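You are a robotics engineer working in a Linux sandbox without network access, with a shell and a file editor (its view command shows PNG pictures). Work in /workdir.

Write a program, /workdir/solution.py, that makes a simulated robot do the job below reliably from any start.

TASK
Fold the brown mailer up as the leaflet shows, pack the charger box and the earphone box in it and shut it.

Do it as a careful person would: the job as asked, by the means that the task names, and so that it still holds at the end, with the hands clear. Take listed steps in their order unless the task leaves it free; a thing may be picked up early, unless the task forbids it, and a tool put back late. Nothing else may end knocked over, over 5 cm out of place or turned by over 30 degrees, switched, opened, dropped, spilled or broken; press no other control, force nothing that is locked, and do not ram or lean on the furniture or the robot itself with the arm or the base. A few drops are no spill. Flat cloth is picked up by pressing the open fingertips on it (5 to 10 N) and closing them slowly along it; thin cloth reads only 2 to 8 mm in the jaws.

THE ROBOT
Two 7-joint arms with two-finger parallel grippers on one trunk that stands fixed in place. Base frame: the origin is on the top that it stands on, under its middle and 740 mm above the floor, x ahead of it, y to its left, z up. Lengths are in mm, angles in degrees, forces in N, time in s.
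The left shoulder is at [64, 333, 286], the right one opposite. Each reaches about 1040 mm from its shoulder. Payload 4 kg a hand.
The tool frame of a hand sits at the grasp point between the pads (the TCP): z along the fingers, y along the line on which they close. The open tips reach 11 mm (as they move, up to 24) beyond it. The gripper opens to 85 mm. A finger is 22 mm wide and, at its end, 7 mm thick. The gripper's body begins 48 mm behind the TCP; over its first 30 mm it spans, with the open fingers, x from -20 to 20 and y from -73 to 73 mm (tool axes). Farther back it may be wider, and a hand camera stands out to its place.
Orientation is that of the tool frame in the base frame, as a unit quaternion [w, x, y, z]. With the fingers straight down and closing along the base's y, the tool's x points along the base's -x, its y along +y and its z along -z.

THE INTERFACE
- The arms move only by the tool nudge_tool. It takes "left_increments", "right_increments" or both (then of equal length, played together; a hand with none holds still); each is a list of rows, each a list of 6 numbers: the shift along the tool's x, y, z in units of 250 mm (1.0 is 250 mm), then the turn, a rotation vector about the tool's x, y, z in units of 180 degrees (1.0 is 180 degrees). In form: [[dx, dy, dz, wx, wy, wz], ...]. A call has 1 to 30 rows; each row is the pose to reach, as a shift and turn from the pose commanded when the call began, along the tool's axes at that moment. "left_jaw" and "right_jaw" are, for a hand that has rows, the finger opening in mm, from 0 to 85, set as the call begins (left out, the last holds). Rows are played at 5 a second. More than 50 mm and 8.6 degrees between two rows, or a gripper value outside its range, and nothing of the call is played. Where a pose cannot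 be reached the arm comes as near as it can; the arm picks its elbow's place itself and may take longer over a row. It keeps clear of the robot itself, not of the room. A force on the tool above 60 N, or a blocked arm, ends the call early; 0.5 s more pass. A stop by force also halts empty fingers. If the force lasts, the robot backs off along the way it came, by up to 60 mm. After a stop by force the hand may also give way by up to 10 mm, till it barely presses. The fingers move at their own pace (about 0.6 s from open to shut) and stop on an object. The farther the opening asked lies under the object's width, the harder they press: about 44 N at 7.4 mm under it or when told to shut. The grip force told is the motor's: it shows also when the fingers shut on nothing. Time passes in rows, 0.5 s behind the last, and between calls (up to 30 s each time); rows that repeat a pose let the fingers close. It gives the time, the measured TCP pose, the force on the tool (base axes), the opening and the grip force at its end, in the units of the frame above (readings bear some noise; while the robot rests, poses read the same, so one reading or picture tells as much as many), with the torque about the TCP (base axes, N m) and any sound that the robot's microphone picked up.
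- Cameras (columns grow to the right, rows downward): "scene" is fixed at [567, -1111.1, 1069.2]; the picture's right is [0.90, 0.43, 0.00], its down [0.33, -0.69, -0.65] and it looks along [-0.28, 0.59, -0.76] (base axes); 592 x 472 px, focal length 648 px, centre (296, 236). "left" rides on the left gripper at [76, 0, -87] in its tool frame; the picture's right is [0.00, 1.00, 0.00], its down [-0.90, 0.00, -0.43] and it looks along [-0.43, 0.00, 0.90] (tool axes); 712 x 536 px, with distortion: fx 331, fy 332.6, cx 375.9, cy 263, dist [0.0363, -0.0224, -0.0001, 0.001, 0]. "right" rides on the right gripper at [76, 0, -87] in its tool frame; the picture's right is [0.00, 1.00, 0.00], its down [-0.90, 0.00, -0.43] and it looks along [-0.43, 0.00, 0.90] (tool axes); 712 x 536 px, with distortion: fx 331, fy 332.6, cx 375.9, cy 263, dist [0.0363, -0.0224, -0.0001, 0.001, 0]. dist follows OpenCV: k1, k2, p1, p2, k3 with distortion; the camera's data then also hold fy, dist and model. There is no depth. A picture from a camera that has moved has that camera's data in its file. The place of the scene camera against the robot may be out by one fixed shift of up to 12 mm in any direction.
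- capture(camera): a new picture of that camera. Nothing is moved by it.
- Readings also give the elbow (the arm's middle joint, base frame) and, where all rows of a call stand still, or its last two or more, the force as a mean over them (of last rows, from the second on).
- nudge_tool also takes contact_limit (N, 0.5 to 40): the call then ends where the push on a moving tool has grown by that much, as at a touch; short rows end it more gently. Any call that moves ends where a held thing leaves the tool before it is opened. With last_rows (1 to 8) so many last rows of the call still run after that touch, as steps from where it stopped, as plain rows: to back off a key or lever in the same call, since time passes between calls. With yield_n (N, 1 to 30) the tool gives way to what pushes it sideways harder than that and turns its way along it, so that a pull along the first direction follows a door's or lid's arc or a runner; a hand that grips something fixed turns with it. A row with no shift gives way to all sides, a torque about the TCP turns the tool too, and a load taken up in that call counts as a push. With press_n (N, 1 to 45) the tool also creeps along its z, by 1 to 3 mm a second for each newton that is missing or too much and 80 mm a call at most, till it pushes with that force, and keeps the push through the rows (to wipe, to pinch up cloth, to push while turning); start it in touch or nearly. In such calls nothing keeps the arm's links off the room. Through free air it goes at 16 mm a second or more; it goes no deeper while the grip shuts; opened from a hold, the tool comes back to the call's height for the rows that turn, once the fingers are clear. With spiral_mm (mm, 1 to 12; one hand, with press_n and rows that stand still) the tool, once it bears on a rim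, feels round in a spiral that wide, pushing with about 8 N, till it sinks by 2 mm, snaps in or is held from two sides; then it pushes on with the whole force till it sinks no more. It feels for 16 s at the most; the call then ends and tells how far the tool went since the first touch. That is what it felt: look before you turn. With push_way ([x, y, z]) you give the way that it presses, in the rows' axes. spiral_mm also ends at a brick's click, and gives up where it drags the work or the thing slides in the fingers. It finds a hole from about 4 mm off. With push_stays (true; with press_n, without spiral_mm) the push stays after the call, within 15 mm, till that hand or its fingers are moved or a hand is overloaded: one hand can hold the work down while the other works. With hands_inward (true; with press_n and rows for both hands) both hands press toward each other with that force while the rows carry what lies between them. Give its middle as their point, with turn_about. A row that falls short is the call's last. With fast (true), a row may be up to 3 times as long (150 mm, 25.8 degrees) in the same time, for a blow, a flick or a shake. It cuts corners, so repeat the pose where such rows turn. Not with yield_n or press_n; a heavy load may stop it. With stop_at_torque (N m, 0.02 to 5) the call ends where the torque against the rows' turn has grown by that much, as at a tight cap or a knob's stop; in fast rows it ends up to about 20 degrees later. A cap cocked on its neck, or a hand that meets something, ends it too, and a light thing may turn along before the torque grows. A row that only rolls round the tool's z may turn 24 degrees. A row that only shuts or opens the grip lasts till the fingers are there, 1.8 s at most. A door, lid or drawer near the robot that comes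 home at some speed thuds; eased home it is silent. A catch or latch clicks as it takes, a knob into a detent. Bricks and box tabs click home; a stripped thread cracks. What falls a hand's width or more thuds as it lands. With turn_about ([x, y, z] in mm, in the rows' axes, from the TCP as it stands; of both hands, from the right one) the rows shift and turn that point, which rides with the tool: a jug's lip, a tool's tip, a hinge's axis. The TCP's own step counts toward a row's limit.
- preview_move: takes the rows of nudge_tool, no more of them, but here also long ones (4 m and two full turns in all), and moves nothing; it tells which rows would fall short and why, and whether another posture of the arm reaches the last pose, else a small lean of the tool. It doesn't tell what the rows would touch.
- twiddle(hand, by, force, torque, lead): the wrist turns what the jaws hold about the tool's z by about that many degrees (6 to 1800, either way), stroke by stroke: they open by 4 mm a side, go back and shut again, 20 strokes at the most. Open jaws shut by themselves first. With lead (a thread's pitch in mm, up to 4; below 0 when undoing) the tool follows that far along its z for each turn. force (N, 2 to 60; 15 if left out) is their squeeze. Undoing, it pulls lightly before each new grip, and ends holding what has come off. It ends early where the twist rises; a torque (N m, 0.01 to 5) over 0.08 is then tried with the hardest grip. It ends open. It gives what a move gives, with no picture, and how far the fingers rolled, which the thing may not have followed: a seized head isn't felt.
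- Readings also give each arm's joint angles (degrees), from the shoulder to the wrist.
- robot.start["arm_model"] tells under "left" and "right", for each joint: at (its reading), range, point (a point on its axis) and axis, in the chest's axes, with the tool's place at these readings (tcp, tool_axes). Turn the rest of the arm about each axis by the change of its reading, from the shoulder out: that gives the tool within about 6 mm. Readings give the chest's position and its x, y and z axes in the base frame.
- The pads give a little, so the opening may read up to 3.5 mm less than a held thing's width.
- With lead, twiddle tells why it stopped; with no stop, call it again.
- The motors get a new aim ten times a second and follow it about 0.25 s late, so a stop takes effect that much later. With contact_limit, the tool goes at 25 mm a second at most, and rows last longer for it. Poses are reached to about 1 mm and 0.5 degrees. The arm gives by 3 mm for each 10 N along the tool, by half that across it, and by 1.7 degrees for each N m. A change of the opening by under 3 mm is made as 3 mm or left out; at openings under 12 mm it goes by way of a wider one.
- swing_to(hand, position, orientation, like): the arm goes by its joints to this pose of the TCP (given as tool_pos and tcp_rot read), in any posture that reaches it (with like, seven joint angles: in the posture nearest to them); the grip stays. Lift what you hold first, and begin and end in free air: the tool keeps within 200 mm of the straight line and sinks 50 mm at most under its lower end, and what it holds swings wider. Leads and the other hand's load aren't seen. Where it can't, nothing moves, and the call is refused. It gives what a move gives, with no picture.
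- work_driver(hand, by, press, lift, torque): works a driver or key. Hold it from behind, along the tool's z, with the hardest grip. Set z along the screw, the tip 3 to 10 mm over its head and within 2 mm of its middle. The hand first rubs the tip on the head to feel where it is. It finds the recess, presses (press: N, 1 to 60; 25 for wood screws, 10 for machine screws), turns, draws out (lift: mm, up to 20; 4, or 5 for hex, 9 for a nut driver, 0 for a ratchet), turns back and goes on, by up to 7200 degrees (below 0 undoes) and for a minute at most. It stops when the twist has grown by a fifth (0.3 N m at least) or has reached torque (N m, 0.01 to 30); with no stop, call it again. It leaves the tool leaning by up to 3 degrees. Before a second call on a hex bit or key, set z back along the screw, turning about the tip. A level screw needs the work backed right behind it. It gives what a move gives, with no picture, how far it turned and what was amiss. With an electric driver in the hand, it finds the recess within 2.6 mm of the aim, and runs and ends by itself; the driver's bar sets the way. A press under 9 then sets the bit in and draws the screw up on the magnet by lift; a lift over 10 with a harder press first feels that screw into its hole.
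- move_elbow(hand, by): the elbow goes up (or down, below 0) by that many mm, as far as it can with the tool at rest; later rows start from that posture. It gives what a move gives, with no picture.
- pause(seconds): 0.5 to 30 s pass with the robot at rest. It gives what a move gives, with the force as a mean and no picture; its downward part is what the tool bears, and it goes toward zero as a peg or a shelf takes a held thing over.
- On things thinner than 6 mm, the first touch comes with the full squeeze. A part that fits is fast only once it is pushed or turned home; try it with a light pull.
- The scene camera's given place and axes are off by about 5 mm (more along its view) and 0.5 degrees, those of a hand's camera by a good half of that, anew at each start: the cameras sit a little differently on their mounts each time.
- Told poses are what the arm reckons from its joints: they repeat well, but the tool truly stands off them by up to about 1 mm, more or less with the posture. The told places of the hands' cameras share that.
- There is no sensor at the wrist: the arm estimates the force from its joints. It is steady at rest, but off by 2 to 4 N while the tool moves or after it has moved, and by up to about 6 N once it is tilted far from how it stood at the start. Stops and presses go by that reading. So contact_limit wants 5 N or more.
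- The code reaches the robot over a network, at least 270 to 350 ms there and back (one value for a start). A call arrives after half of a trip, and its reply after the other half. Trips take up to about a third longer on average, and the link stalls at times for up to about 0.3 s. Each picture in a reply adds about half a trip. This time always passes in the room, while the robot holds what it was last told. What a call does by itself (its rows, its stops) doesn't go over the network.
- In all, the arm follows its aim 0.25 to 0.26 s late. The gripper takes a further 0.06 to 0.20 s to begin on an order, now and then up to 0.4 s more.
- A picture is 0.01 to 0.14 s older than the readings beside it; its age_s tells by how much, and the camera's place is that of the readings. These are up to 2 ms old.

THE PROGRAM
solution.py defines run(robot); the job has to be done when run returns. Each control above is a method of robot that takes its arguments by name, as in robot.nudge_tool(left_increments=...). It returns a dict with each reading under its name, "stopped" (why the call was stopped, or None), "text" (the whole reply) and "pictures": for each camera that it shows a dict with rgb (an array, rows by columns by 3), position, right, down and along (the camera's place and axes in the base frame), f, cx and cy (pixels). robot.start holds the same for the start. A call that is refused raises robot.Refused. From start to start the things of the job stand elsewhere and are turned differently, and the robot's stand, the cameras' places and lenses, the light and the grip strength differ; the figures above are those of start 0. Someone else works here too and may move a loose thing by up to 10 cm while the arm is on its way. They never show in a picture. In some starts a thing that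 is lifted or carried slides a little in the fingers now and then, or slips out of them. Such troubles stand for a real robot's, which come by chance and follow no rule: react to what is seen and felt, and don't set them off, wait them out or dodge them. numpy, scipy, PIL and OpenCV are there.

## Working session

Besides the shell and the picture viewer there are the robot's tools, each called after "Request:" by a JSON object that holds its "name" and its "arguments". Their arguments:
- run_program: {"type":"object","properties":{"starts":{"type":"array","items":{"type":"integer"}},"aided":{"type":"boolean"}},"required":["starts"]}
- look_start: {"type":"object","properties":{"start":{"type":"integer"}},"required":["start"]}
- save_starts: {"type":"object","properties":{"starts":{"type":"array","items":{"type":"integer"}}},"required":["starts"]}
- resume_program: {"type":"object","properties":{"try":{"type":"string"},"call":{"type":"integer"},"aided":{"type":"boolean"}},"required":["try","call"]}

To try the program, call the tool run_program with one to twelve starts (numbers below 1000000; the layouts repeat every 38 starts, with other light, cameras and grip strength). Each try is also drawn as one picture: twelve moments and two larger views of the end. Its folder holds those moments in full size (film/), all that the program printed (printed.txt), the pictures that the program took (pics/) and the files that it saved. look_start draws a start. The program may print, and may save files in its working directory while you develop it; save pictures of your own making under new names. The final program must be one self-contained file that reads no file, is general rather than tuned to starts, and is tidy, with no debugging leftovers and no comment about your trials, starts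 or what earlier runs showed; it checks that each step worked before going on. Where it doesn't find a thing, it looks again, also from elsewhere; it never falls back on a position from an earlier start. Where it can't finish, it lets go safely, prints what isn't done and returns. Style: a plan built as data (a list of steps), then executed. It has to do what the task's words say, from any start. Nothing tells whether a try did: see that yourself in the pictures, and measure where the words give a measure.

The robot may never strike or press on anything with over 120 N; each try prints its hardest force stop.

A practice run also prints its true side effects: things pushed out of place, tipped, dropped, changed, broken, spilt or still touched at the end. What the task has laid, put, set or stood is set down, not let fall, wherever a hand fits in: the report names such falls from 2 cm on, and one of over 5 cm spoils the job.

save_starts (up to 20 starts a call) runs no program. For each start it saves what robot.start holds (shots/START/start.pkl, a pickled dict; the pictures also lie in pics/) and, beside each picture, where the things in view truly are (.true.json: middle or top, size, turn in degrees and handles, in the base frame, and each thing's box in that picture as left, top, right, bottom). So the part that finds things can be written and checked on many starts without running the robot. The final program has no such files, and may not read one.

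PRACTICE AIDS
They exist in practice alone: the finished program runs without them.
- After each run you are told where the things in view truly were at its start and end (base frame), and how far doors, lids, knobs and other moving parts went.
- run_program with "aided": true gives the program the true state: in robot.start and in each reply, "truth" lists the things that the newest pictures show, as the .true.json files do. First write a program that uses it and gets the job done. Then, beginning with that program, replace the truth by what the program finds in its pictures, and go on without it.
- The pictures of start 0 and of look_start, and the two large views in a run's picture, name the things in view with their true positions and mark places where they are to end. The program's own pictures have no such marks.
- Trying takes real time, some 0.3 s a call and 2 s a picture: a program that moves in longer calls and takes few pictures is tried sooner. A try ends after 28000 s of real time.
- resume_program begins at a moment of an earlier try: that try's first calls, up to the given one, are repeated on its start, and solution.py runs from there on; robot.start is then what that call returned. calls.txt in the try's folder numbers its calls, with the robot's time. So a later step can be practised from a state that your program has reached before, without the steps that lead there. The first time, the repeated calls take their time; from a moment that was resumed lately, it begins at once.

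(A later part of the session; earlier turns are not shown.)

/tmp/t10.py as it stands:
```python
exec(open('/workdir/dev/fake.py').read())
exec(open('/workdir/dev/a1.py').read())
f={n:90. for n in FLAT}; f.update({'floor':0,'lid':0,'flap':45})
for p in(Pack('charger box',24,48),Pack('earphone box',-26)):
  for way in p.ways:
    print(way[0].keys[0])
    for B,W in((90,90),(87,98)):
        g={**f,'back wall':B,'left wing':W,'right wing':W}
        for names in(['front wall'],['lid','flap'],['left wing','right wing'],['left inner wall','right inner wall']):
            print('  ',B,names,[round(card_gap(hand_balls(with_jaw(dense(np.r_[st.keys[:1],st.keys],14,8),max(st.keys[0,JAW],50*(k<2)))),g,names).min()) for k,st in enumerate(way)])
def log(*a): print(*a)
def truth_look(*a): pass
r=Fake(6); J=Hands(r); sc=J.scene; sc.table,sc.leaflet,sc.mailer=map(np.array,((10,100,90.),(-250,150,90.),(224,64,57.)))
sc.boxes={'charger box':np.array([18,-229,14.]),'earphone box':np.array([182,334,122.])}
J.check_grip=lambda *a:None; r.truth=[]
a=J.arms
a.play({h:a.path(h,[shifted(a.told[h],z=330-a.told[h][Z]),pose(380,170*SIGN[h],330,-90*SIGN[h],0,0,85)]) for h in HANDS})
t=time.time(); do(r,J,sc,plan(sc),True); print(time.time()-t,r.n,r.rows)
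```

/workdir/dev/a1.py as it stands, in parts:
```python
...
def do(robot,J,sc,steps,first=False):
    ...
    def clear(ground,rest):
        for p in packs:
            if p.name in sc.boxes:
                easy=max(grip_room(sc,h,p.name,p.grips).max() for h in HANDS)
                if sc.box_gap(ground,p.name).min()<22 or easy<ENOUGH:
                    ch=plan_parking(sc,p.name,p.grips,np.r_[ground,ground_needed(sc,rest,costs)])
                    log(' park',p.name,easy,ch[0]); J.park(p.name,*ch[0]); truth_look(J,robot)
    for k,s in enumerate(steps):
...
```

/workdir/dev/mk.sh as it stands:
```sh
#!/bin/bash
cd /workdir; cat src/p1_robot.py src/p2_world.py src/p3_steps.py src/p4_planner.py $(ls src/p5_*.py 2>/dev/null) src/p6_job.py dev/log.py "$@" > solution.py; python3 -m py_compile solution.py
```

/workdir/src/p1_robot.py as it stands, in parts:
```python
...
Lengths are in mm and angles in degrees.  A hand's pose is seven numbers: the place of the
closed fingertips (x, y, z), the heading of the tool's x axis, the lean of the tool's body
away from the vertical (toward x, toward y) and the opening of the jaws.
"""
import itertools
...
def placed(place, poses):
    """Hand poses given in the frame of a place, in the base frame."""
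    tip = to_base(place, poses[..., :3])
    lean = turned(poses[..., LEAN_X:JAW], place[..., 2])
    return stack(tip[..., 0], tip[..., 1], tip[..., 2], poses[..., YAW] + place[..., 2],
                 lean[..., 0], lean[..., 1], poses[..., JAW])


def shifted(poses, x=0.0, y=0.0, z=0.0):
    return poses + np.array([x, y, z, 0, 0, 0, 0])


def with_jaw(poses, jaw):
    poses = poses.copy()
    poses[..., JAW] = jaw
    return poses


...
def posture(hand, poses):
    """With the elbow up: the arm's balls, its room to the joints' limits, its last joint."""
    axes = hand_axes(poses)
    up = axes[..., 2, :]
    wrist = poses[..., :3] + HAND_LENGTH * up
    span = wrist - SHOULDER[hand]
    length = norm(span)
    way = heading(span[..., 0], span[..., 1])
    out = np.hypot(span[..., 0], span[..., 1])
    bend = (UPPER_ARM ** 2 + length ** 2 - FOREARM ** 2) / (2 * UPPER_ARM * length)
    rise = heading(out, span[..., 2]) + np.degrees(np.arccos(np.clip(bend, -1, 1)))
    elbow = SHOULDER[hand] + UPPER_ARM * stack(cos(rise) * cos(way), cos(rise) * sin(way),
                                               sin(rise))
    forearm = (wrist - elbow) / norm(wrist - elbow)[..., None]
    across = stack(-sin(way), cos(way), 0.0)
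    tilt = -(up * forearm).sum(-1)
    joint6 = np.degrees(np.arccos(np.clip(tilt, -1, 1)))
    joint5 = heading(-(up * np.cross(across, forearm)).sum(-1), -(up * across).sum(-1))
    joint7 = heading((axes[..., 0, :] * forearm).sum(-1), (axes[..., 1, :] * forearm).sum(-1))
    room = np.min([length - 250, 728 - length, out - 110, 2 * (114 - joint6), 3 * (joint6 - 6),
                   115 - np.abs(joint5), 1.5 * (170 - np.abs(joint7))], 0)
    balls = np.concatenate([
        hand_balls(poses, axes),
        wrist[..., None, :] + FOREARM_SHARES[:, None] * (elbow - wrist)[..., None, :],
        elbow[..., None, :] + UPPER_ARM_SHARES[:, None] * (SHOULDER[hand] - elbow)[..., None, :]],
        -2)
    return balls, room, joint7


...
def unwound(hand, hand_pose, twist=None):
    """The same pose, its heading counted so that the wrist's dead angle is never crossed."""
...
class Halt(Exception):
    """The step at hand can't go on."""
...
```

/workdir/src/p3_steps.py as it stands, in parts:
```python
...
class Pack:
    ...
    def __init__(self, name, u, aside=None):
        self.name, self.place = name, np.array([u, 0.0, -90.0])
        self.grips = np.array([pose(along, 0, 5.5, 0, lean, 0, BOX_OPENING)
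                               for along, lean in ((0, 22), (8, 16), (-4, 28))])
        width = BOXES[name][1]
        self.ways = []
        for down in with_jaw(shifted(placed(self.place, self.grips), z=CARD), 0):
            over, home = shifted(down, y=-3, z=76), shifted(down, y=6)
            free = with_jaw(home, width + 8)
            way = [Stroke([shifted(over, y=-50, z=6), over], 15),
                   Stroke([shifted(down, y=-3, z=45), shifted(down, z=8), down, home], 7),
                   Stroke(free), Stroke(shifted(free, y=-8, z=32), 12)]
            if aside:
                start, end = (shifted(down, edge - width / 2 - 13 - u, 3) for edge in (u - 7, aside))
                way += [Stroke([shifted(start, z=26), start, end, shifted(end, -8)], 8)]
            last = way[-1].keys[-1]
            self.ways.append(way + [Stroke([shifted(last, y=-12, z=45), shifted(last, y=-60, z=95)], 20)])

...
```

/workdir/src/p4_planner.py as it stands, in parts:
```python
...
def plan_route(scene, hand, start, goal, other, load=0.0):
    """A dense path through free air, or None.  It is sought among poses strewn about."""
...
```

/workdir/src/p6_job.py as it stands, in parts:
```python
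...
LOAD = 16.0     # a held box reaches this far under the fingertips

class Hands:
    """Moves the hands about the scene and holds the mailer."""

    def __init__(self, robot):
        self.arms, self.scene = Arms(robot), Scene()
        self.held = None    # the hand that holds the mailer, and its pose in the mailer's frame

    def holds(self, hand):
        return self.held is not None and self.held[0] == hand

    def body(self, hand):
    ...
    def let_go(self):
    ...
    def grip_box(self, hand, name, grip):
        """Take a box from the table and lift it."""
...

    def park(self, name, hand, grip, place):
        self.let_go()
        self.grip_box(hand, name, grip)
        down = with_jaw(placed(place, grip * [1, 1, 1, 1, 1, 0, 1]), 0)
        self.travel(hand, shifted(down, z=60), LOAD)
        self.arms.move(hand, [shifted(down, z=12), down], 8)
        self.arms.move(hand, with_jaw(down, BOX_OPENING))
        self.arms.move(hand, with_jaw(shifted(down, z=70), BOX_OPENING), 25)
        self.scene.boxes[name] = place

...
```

```bash
cd /workdir && python3 - <<'E'
s=open('src/p1_robot.py').read()
s=s.replace('''                   115 - np.abs(joint5), 1.5 * (170 - np.abs(joint7))], 0)''','''                   115 - np.abs(joint5), 1.5 * (170 - np.abs(joint7)), 3 * (150 - np.abs(way))], 0)''')
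open('src/p1_robot.py','w').write(s)
s=open('src/p3_steps.py').read()
s=s.replace("((0, 22), (8, 16), (-4, 28))","((0, 25), (-3, 29), (5, 20))")
open('src/p3_steps.py','w').write(s)
s=open('src/p6_job.py').read()
s=s.replace('''    def park(self, name, hand, grip, place):
        self.let_go()
        self.grip_box(hand, name, grip)
        down = with_jaw(placed(place, grip * [1, 1, 1, 1, 1, 0, 1]), 0)
''','''    def park(self, name, choices):
        """Move a box by the first of these choices for which there is a way through the air."""
        self.let_go()
        for hand, grip, place in choices:
            up = unwound(hand, shifted(placed(self.scene.boxes[name], grip), z=70))
            down = with_jaw(placed(place, grip * [1, 1, 1, 1, 1, 0, 1]), 0)
            legs = (self.arms.told[hand], up, 0), (up, shifted(down, z=60), LOAD)
            if all(plan_route(self.scene, hand, a, b, FAR_OFF, load) is not None
                   for a, b, load in legs):
                break
        else:
            raise Halt(f"the {name} can't be moved out of the way")
        log('   parks',hand,grip,place)
        self.grip_box(hand, name, grip)
''')
s=s.replace('''

class Hands:''','''FAR_OFF = np.full((1, 3), 9999.0)


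class Hands:''').replace("fingertips\n\nFAR","fingertips\nFAR")
open('src/p6_job.py','w').write(s)
s=open('dev/a1.py').read()
s=s.replace("ch[0]); J.park(p.name,*ch[0])","len(ch)); J.park(p.name,ch)")
open('dev/a1.py','w').write(s)
E
sed -i '3,10d' /tmp/t10.py; head -5 /tmp/t10.py; python3 -m cProfile -s tottime /tmp/t10.py 2>&1 | grep -v "short\|edge\|work" | head -70 | cut -c1-180
```

```text
exec(open('/workdir/dev/fake.py').read())
exec(open('/workdir/dev/a1.py').read())
def log(*a): print(*a)
def truth_look(*a): pass
r=Fake(6); J=Hands(r); sc=J.scene; sc.table,sc.leaflet,sc.mailer=map(np.array,((10,100,90.),(-250,150,90.),(224,64,57.)))
== front wall
 park charger box -16.187910682001956 16
HALT the charger box can't be moved out of the way
HALT front wall the charger box can't be moved out of the way
135.2722885608673 3 114
         20405606 function calls (20375309 primitive calls) in 135.838 seconds

   Ordered by: internal time

   ncalls  tottime  percall  cumtime  percall filename:lineno(function)
    82756   29.896    0.000   36.529    0.000 <string>:118(rod_gap)
   857092   17.786    0.000   17.786    0.000 {method 'reduce' of 'numpy.ufunc' objects}
    13155   16.723    0.001   18.938    0.001 <string>:196(mutual_gap)
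   266297    5.997    0.000    5.997    0.000 {built-in method numpy._core._multiarray_umath.c_einsum}
   385280    5.056    0.000    9.476    0.000 <string>:18(gap)
       52    4.249    0.082   44.800    0.862 <string>:216(search)
    74091    3.658    0.000    9.390    0.000 <string>:59(to_local)
    13769    3.501    0.000   14.393    0.001 <string>:160(posture)
    36634    3.254    0.000   11.344    0.000 <string>:112(box_gap)
   290351    3.145    0.000    3.359    0.000 shape_base.py:380(stack)
    24233    3.002    0.000    6.176    0.000 <string>:65(panel_frames)
    13878    2.876    0.000    2.890    0.000 core.py:3521(__setmask__)
   700843    2.314    0.000    2.314    0.000 <string>:28(cos)
   689118    2.224    0.000    2.224    0.000 <string>:24(sin)
    16209    2.099    0.000    3.654    0.000 <string>:154(hand_balls)
   266297    1.980    0.000    8.251    0.000 <string>:40(norm)
    23872    1.961    0.000   17.814    0.001 <string>:82(card_gap)
    81262    1.756    0.000    3.938    0.000 <string>:48(turned)
   340529    1.484    0.000    1.484    0.000 {method 'astype' of 'numpy.ndarray' objects}
   411961    1.423    0.000    1.423    0.000 {Rodrigues}
     6943    1.366    0.000    8.647    0.001 _validation.py:12(validate_graph)
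     7053    1.019    0.000    1.442    0.000 numeric.py:2373(isclose)
    13711    0.896    0.000   39.107    0.003 <string>:189(stand_gap)
    13711    0.891    0.000   72.518    0.005 <string>:129(reach)
    13809    0.833    0.000   18.562    0.001 <string>:112(room_gap)
    19306    0.712    0.000    4.093    0.000 <string>:86(hand_axes)
    12033    0.674    0.000    1.214    0.000 <string>:223(dense)
      532    0.674    0.001   71.797    0.135 <string>:41(best)
   270924    0.673    0.000    7.590    0.000 <string>:44(stack)
    77359    0.669    0.000    0.866    0.000 _stride_tricks_impl.py:340(_broadcast_to)
     6939    0.640    0.000    0.640    0.000 {method 'compress' of 'numpy.ndarray' objects}
   271989    0.595    0.000    2.124    0.000 _stride_tricks_impl.py:481(broadcast_arrays)
     1483    0.570    0.000    0.570    0.000 {method 'argsort' of 'numpy.ndarray' objects}
   110514    0.549    0.000    0.549    0.000 _methods.py:98(_clip)
   271989    0.483    0.000    0.522    0.000 _stride_tricks_impl.py:413(_broadcast_shape)
  1377358    0.440    0.000    0.440    0.000 {built-in method numpy.array}
    74452    0.402    0.000    0.402    0.000 <string>:32(heading)
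    11405    0.363    0.000   30.237    0.003 <string>:184(air_room)
    13769    0.336    0.000    0.942    0.000 numeric.py:1556(cross)
   641822    0.242    0.000    0.242    0.000 {built-in method builtins.getattr}
    11792    0.235    0.000    0.329    0.000 _index_tricks_impl.py:344(__getitem__)
    26955    0.222    0.000    0.370    0.000 function_base.py:26(linspace)
    78215    0.214    0.000    0.944    0.000 fromnumeric.py:69(_wrapreduction)
    89542    0.209    0.000    0.312    0.000 numeric.py:1420(normalize_axis_tuple)
    27758    0.195    0.000    0.489    0.000 core.py:3051(__array_finalize__)
    15574    0.186    0.000    0.186    0.000 {built-in method builtins.abs}
    11373    0.182    0.000   30.452    0.003 <string>:207(spare)
   428042    0.177    0.000   11.135    0.000 {method 'max' of 'numpy.ndarray' objects}
   110514    0.170    0.000    0.916    0.000 fromnumeric.py:2241(clip)
  1331485    0.164    0.000    0.164    0.000 einsumfunc.py:1049(_einsum_dispatcher)
    42125    0.157    0.000    0.539    0.000 numeric.py:1482(moveaxis)
    41636    0.152    0.000    0.273    0.000 core.py:3026(_update_from)
     3746    0.141    0.000    0.658    0.000 <string>:53(to_base)
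        4    0.139    0.035    1.854    0.464 <string>:115(plan_drag)
1056915/1055605    0.137    0.000    0.137    0.000 {built-in method builtins.len}
   538199    0.133    0.000    0.186    0.000 {built-in method builtins.isinstance}
     6955    0.127    0.000    0.197    0.000 _sputils.py:264(get_index_dtype)
   176043    0.120    0.000    4.382    0.000 {method 'min' of 'numpy.ndarray' objects}
    25853    0.119    0.000    0.493    0.000 <string>:217(steps_between)
  123/103    0.115    0.001   75.700    0.735 <string>:14(in_chunks)
```

```bash
cd /workdir; ls; wc -l src/*.py dev/*.py; cat dev/mk.sh; nproc
```

```text
__pycache__
dev
pics
runs
shots
solution.py
src
start0
  325 src/p1_robot.py
  136 src/p2_world.py
  424 src/p3_steps.py
  315 src/p4_planner.py
  217 src/p6_job.py
   42 dev/a0.py
   54 dev/a1.py
    4 dev/a2.py
   10 dev/a3.py
   18 dev/e1.py
   28 dev/e2.py
   29 dev/e3.py
   31 dev/e4.py
   17 dev/e5.py
   15 dev/e6.py
   19 dev/e7.py
   25 dev/fake.py
   18 dev/lay.py
   31 dev/lay2.py
   60 dev/lib0.py
   41 dev/log.py
   15 dev/vis0.py
 1874 total
#!/bin/bash
cd /workdir; cat src/p1_robot.py src/p2_world.py src/p3_steps.py src/p4_planner.py $(ls src/p5_*.py 2>/dev/null) src/p6_job.py dev/log.py "$@" > solution.py; python3 -m py_compile solution.py
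2
```

```bash
cd /workdir; cat src/p1_robot.py
```

```text
"""Fold the brown mailer, pack the charger box and the earphone box, and shut it.

Lengths are in mm and angles in degrees.  A hand's pose is seven numbers: the place of the
closed fingertips (x, y, z), the heading of the tool's x axis, the lean of the tool's body
away from the vertical (toward x, toward y) and the opening of the jaws.
"""
import itertools
from dataclasses import dataclass, field, replace

import cv2
import numpy as np
from scipy.optimize import least_squares
from scipy.sparse import coo_matrix
from scipy.sparse.csgraph import dijkstra
from scipy.spatial import ConvexHull
from scipy.spatial.transform import Rotation

# ---------------------------------------------------------------- geometry

X, Y, Z, YAW, LEAN_X, LEAN_Y, JAW = range(7)
UP = np.array([0.0, 0.0, 1.0])


def sin(angle):
    return np.sin(np.radians(angle))


def cos(angle):
    return np.cos(np.radians(angle))


def heading(x, y):
    return np.degrees(np.arctan2(y, x))


def wrap(angle):
    return (angle + 180.0) % 360.0 - 180.0


def norm(vectors):
    return np.sqrt(np.einsum("...i,...i", vectors, vectors))


def stack(*parts):
    return np.stack(np.broadcast_arrays(*parts), -1).astype(float)


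def turned(xy, angle):
    c, s = cos(angle), sin(angle)
    return stack(c * xy[..., 0] - s * xy[..., 1], s * xy[..., 0] + c * xy[..., 1])


def to_base(place, points):
    """Points given in the frame of a place on the table (x, y, heading), in the base frame."""
    xy = turned(points, place[..., 2]) + place[..., :2]
    return stack(xy[..., 0], xy[..., 1], points[..., 2])


def to_local(place, points):
    xy = turned(points[..., :2] - place[..., :2], -place[..., 2])
    return stack(xy[..., 0], xy[..., 1], points[..., 2])


def pose(x, y, z, yaw, lean=0.0, toward=0.0, jaw=0.0):
    return stack(x, y, z, yaw, lean * cos(toward), lean * sin(toward), jaw)


def placed(place, poses):
    """Hand poses given in the frame of a place, in the base frame."""
    tip = to_base(place, poses[..., :3])
    lean = turned(poses[..., LEAN_X:JAW], place[..., 2])
    return stack(tip[..., 0], tip[..., 1], tip[..., 2], poses[..., YAW] + place[..., 2],
                 lean[..., 0], lean[..., 1], poses[..., JAW])


def shifted(poses, x=0.0, y=0.0, z=0.0):
    return poses + np.array([x, y, z, 0, 0, 0, 0])


def with_jaw(poses, jaw):
    poses = poses.copy()
    poses[..., JAW] = jaw
    return poses


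def hand_axes(poses):
    """The tool's x axis, its side and its way from the fingertips to the wrist, as rows."""
    lean = np.hypot(poses[..., LEAN_X], poses[..., LEAN_Y])
    toward = heading(poses[..., LEAN_X], poses[..., LEAN_Y])
    up = stack(sin(lean) * cos(toward), sin(lean) * sin(toward), cos(lean))
    ahead = stack(cos(toward) * cos(lean), sin(toward) * cos(lean), -sin(lean))
    aside = stack(-sin(toward), cos(toward), 0.0)
    c, s = cos(poses[..., YAW] - toward)[..., None], sin(poses[..., YAW] - toward)[..., None]
    return np.stack([c * ahead + s * aside, c * aside - s * ahead, up], -2)


def tool_frame(hand_pose):
    """The TCP and the rotation matrix of the tool frame."""
    x, side, up = hand_axes(hand_pose)
    return hand_pose[:3] + TIP * up, np.stack([x, -side, -up], 1)


def pose_of(tcp, quaternion, jaw):
    matrix = Rotation.from_quat(np.roll(quaternion, -1)).as_matrix()
    up = -matrix[:, 2]
    lean, toward = np.degrees(np.arccos(min(up[2], 1.0))), heading(up[0], up[1])
    unturned = hand_axes(pose(0, 0, 0, 0, lean, toward))
    yaw = heading(matrix[:, 0] @ unturned[0], matrix[:, 0] @ unturned[1])
    return pose(*(np.asarray(tcp) - TIP * up), yaw, lean, toward, jaw)


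def box_gap(points, low, high):
    """Signed distance from points to an axis-aligned box."""
    out = np.maximum(low - points, points - high)
    return norm(np.maximum(out, 0.0)) + np.minimum(out.max(-1), 0.0)


def rod_gap(points, start, end):
    along = end - start
    share = np.clip((points - start) @ along / (along @ along), 0.0, 1.0)
    return norm(points - start - share[..., None] * along)


# ---------------------------------------------------------------- the robot's body

HANDS = ("left", "right")
OTHER = {"left": "right", "right": "left"}
SIGN = {"left": 1.0, "right": -1.0}
SHOULDER = {hand: np.array([60.0, 330.0 * SIGN[hand], 286.0]) for hand in HANDS}
UPPER_ARM, FOREARM, HAND_LENGTH = 421.0, 314.0, 335.0
TIP = 24.0                                  # from the TCP to the closed fingertips

# Balls that cover a hand: x, side, height, radius, sideways shift for each mm of opening.
HAND_BALLS = np.array(
    [(0, s * y, h, r, s * k) for s in (1, -1) for y, h, r, k in (
        (1, 13, 13, 0.53), (4, 34, 14, 0.5), (22, 60, 18, 0.3), (41, 86, 20, 0.1),
        (22, 108, 24, 0.05))]
    + [(80, 0, 122, 23, 0), (52, 0, 140, 18, 0), (58, 22, 175, 25, 0), (58, -22, 175, 25, 0),
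       (-42, 0, 124, 22, 0), (0, 0, 148, 42, 0), (0, 0, 192, 42, 0), (0, 0, 238, 42, 0),
       (0, 0, 286, 45, 0), (0, 0, 335, 50, 0)], float)
FOREARM_SHARES = np.array([0.25, 0.5, 0.75, 1.0])
UPPER_ARM_SHARES = np.array([0.2, 0.4, 0.6, 0.8])
RADII = np.r_[HAND_BALLS[:, 3], 46, 46, 48, 58, 50, 50, 50, 50]
IN_HAND = len(HAND_BALLS)
ELBOW = IN_HAND + len(FOREARM_SHARES) - 1

# Rods that cover what stands still: start, end, radius.
STAND = [(np.array(a, float), np.array(b, float), r) for a, b, r in (
    ((60, 330, 0), (60, 330, 290), 52), ((60, -330, 0), (60, -330, 290), 52),
    ((0, 0, 0), (0, 0, 50), 48), ((-70, 0, 95), (42, 0, 95), 32),
    ((-10, 0, 90), (-125, 0, 620), 24), ((-90, 0, 680), (-60, 0, 690), 80))]


def hand_balls(poses, axes=None):
    axes = hand_axes(poses) if axes is None else axes
    spread = HAND_BALLS[:, 1] + HAND_BALLS[:, 4] * poses[..., JAW, None]
    return poses[..., None, :3] + stack(HAND_BALLS[:, 0], spread, HAND_BALLS[:, 2]) @ axes


def posture(hand, poses):
    """With the elbow up: the arm's balls, its room to the joints' limits, its last joint."""
    axes = hand_axes(poses)
    up = axes[..., 2, :]
    wrist = poses[..., :3] + HAND_LENGTH * up
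    span = wrist - SHOULDER[hand]
    length = norm(span)
    way = heading(span[..., 0], span[..., 1])
    out = np.hypot(span[..., 0], span[..., 1])
    bend = (UPPER_ARM ** 2 + length ** 2 - FOREARM ** 2) / (2 * UPPER_ARM * length)
    rise = heading(out, span[..., 2]) + np.degrees(np.arccos(np.clip(bend, -1, 1)))
    elbow = SHOULDER[hand] + UPPER_ARM * stack(cos(rise) * cos(way), cos(rise) * sin(way),
                                               sin(rise))
    forearm = (wrist - elbow) / norm(wrist - elbow)[..., None]
    across = stack(-sin(way), cos(way), 0.0)
    tilt = -(up * forearm).sum(-1)
    joint6 = np.degrees(np.arccos(np.clip(tilt, -1, 1)))
    joint5 = heading(-(up * np.cross(across, forearm)).sum(-1), -(up * across).sum(-1))
    joint7 = heading((axes[..., 0, :] * forearm).sum(-1), (axes[..., 1, :] * forearm).sum(-1))
    room = np.min([length - 250, 728 - length, out - 110, 2 * (114 - joint6), 3 * (joint6 - 6),
                   115 - np.abs(joint5), 1.5 * (170 - np.abs(joint7)), 3 * (150 - np.abs(way))], 0)
    balls = np.concatenate([
        hand_balls(poses, axes),
        wrist[..., None, :] + FOREARM_SHARES[:, None] * (elbow - wrist)[..., None, :],
        elbow[..., None, :] + UPPER_ARM_SHARES[:, None] * (SHOULDER[hand] - elbow)[..., None, :]],
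        -2)
    return balls, room, joint7


def stand_gap(balls):
    """The gap from an arm's hand and forearm to the arms' bases and the mast."""
    moving = slice(0, IN_HAND + len(FOREARM_SHARES))
    return np.min([(rod_gap(balls[..., moving, :], a, b) - RADII[moving]).min(-1) - r
                   for a, b, r in STAND], 0)


def mutual_gap(one, other):
    square = ((one ** 2).sum(-1)[..., :, None] + (other ** 2).sum(-1)[..., None, :]
              - 2 * one @ np.swapaxes(other, -1, -2))
    gaps = np.sqrt(np.maximum(square, 0.0))
    return (gaps - RADII[:one.shape[-2], None] - RADII[:other.shape[-2]]).min((-1, -2))


def way_from_base(hand, poses):
    wrist = poses[..., :3] + HAND_LENGTH * hand_axes(poses)[..., 2, :] - SHOULDER[hand]
    return heading(wrist[..., 0], wrist[..., 1])


def unwound(hand, hand_pose, twist=None):
    """The same pose, its heading counted so that the wrist's dead angle is never crossed."""
    hand_pose = hand_pose.copy()
    twist = posture(hand, hand_pose)[2] if twist is None else twist
    near = way_from_base(hand, hand_pose) - twist
    hand_pose[YAW] = near + wrap(hand_pose[YAW] - near)
    return hand_pose


def steps_between(start, end, step, turn):
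    change = end - start
    return int(np.ceil(max(norm(change[:3]) / step, norm(change[LEAN_X:JAW]) / turn,
                           norm(change[YAW:JAW]) / turn, 1e-6)))


def dense(keys, step=45.0, turn=8.0):
    """Poses along straight lines through the keys, without the first key."""
    path = []
    for start, end in zip(keys, keys[1:]):
        count = steps_between(start, end, step, turn)
        path += [start + (end - start) * (k + 1) / count for k in range(count)]


class Halt(Exception):
    """The step at hand can't go on."""


class Arms:
    """Plays hand poses on the robot and keeps track of what each hand was last told."""

    def __init__(self, robot):
        self.robot = robot
        self.reading = robot.start
        self.told = {hand: self.measured(hand) for hand in HANDS}
        for hand in HANDS:
            self.told[hand][JAW] = min(self.told[hand][JAW], 85.0)
        self.sounds = []

    def measured(self, hand):
        found = pose_of(self.reading[hand + "_tool_pos"], self.reading[hand + "_tcp_rot"],
                        self.gap(hand))
        return unwound(hand, found, SIGN[hand] * self.reading[hand + "_joint angles"][6])

    def gap(self, hand):
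        return self.reading[hand + "_finger_gap"]

    def force(self, hand):
        return np.array(self.reading[hand + "_contact_force"])

    def lag(self, hand):
        """How far the fingertips are kept from where they were told to be."""
        return (self.told[hand] - self.measured(hand))[:3]

    def settle(self, hand):
        """In free air, count from where the hand truly is."""
        self.told[hand][:JAW] = self.measured(hand)[:JAW]

    def take(self, reply):
        self.reading = reply
        if reply.get("sound"):
            self.sounds.append(str(reply["sound"]))

    def rows(self, hand, path):
        tcp, matrix = tool_frame(self.told[hand])
        frames = [tool_frame(p) for p in path]
        return [np.r_[(p - tcp) @ matrix / 250,
                      Rotation.from_matrix(matrix.T @ m).as_rotvec() / np.pi].tolist()
                for p, m in frames]

    def play(self, paths, **options):
        """Play dense paths, one a hand.  Returns why they were stopped, or None."""
        count = max(len(path) for path in paths.values())
        paths = {hand: path[np.minimum(np.arange(count), len(path) - 1)]
                 for hand, path in paths.items()}
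        start = 0
        while start < count:
            end = min(start + 30, count)
            for hand, path in paths.items():
                same = ((path[start:end, JAW] == path[start, JAW])
                        & (np.abs(path[start:end, YAW] - path[start, YAW]) < 140))
                end = start + (len(same) if same.all() else int(same.argmin()))
            call = dict(options)
            for hand, path in paths.items():
                call[hand + "_increments"] = self.rows(hand, path[start:end])
                if path[start, JAW] != self.told[hand][JAW]:
                    call[hand + "_jaw"] = float(path[start, JAW])
            self.take(self.robot.nudge_tool(**call))
            for hand, path in paths.items():
                self.told[hand] = path[end - 1].copy()
                if self.reading["stopped"] or f"{hand} hand out of reach" in self.reading["text"]:
                    self.settle(hand)
            if self.reading["stopped"]:
                return self.reading["stopped"]
            start = end
        return None

    def path(self, hand, keys, step=45.0, turn=8.0):
        """A dense path from the hand's pose through the keys; the jaws change at once."""
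        path, last = [], self.told[hand]
        for key in np.reshape(keys, (-1, 7)):
            key = unwound(hand, key)
            path.append(with_jaw(dense([last, key], step, turn), key[JAW]))
            last = key
        return np.concatenate(path)

    def move(self, hand, keys, step=45.0, turn=8.0, **options):
        return self.play({hand: self.path(hand, keys, step, turn)}, **options)

    def push(self, hand, keys, way, force, **options):
        """Go through the keys while pushing that way with that force."""
        way = tool_frame(self.told[hand])[1].T @ way
        stopped = self.move(hand, keys, press_n=force, push_way=way.tolist(), **options)
        self.settle(hand)
        return stopped

    def wait(self, seconds):
        self.take(self.robot.pause(seconds=seconds))
```

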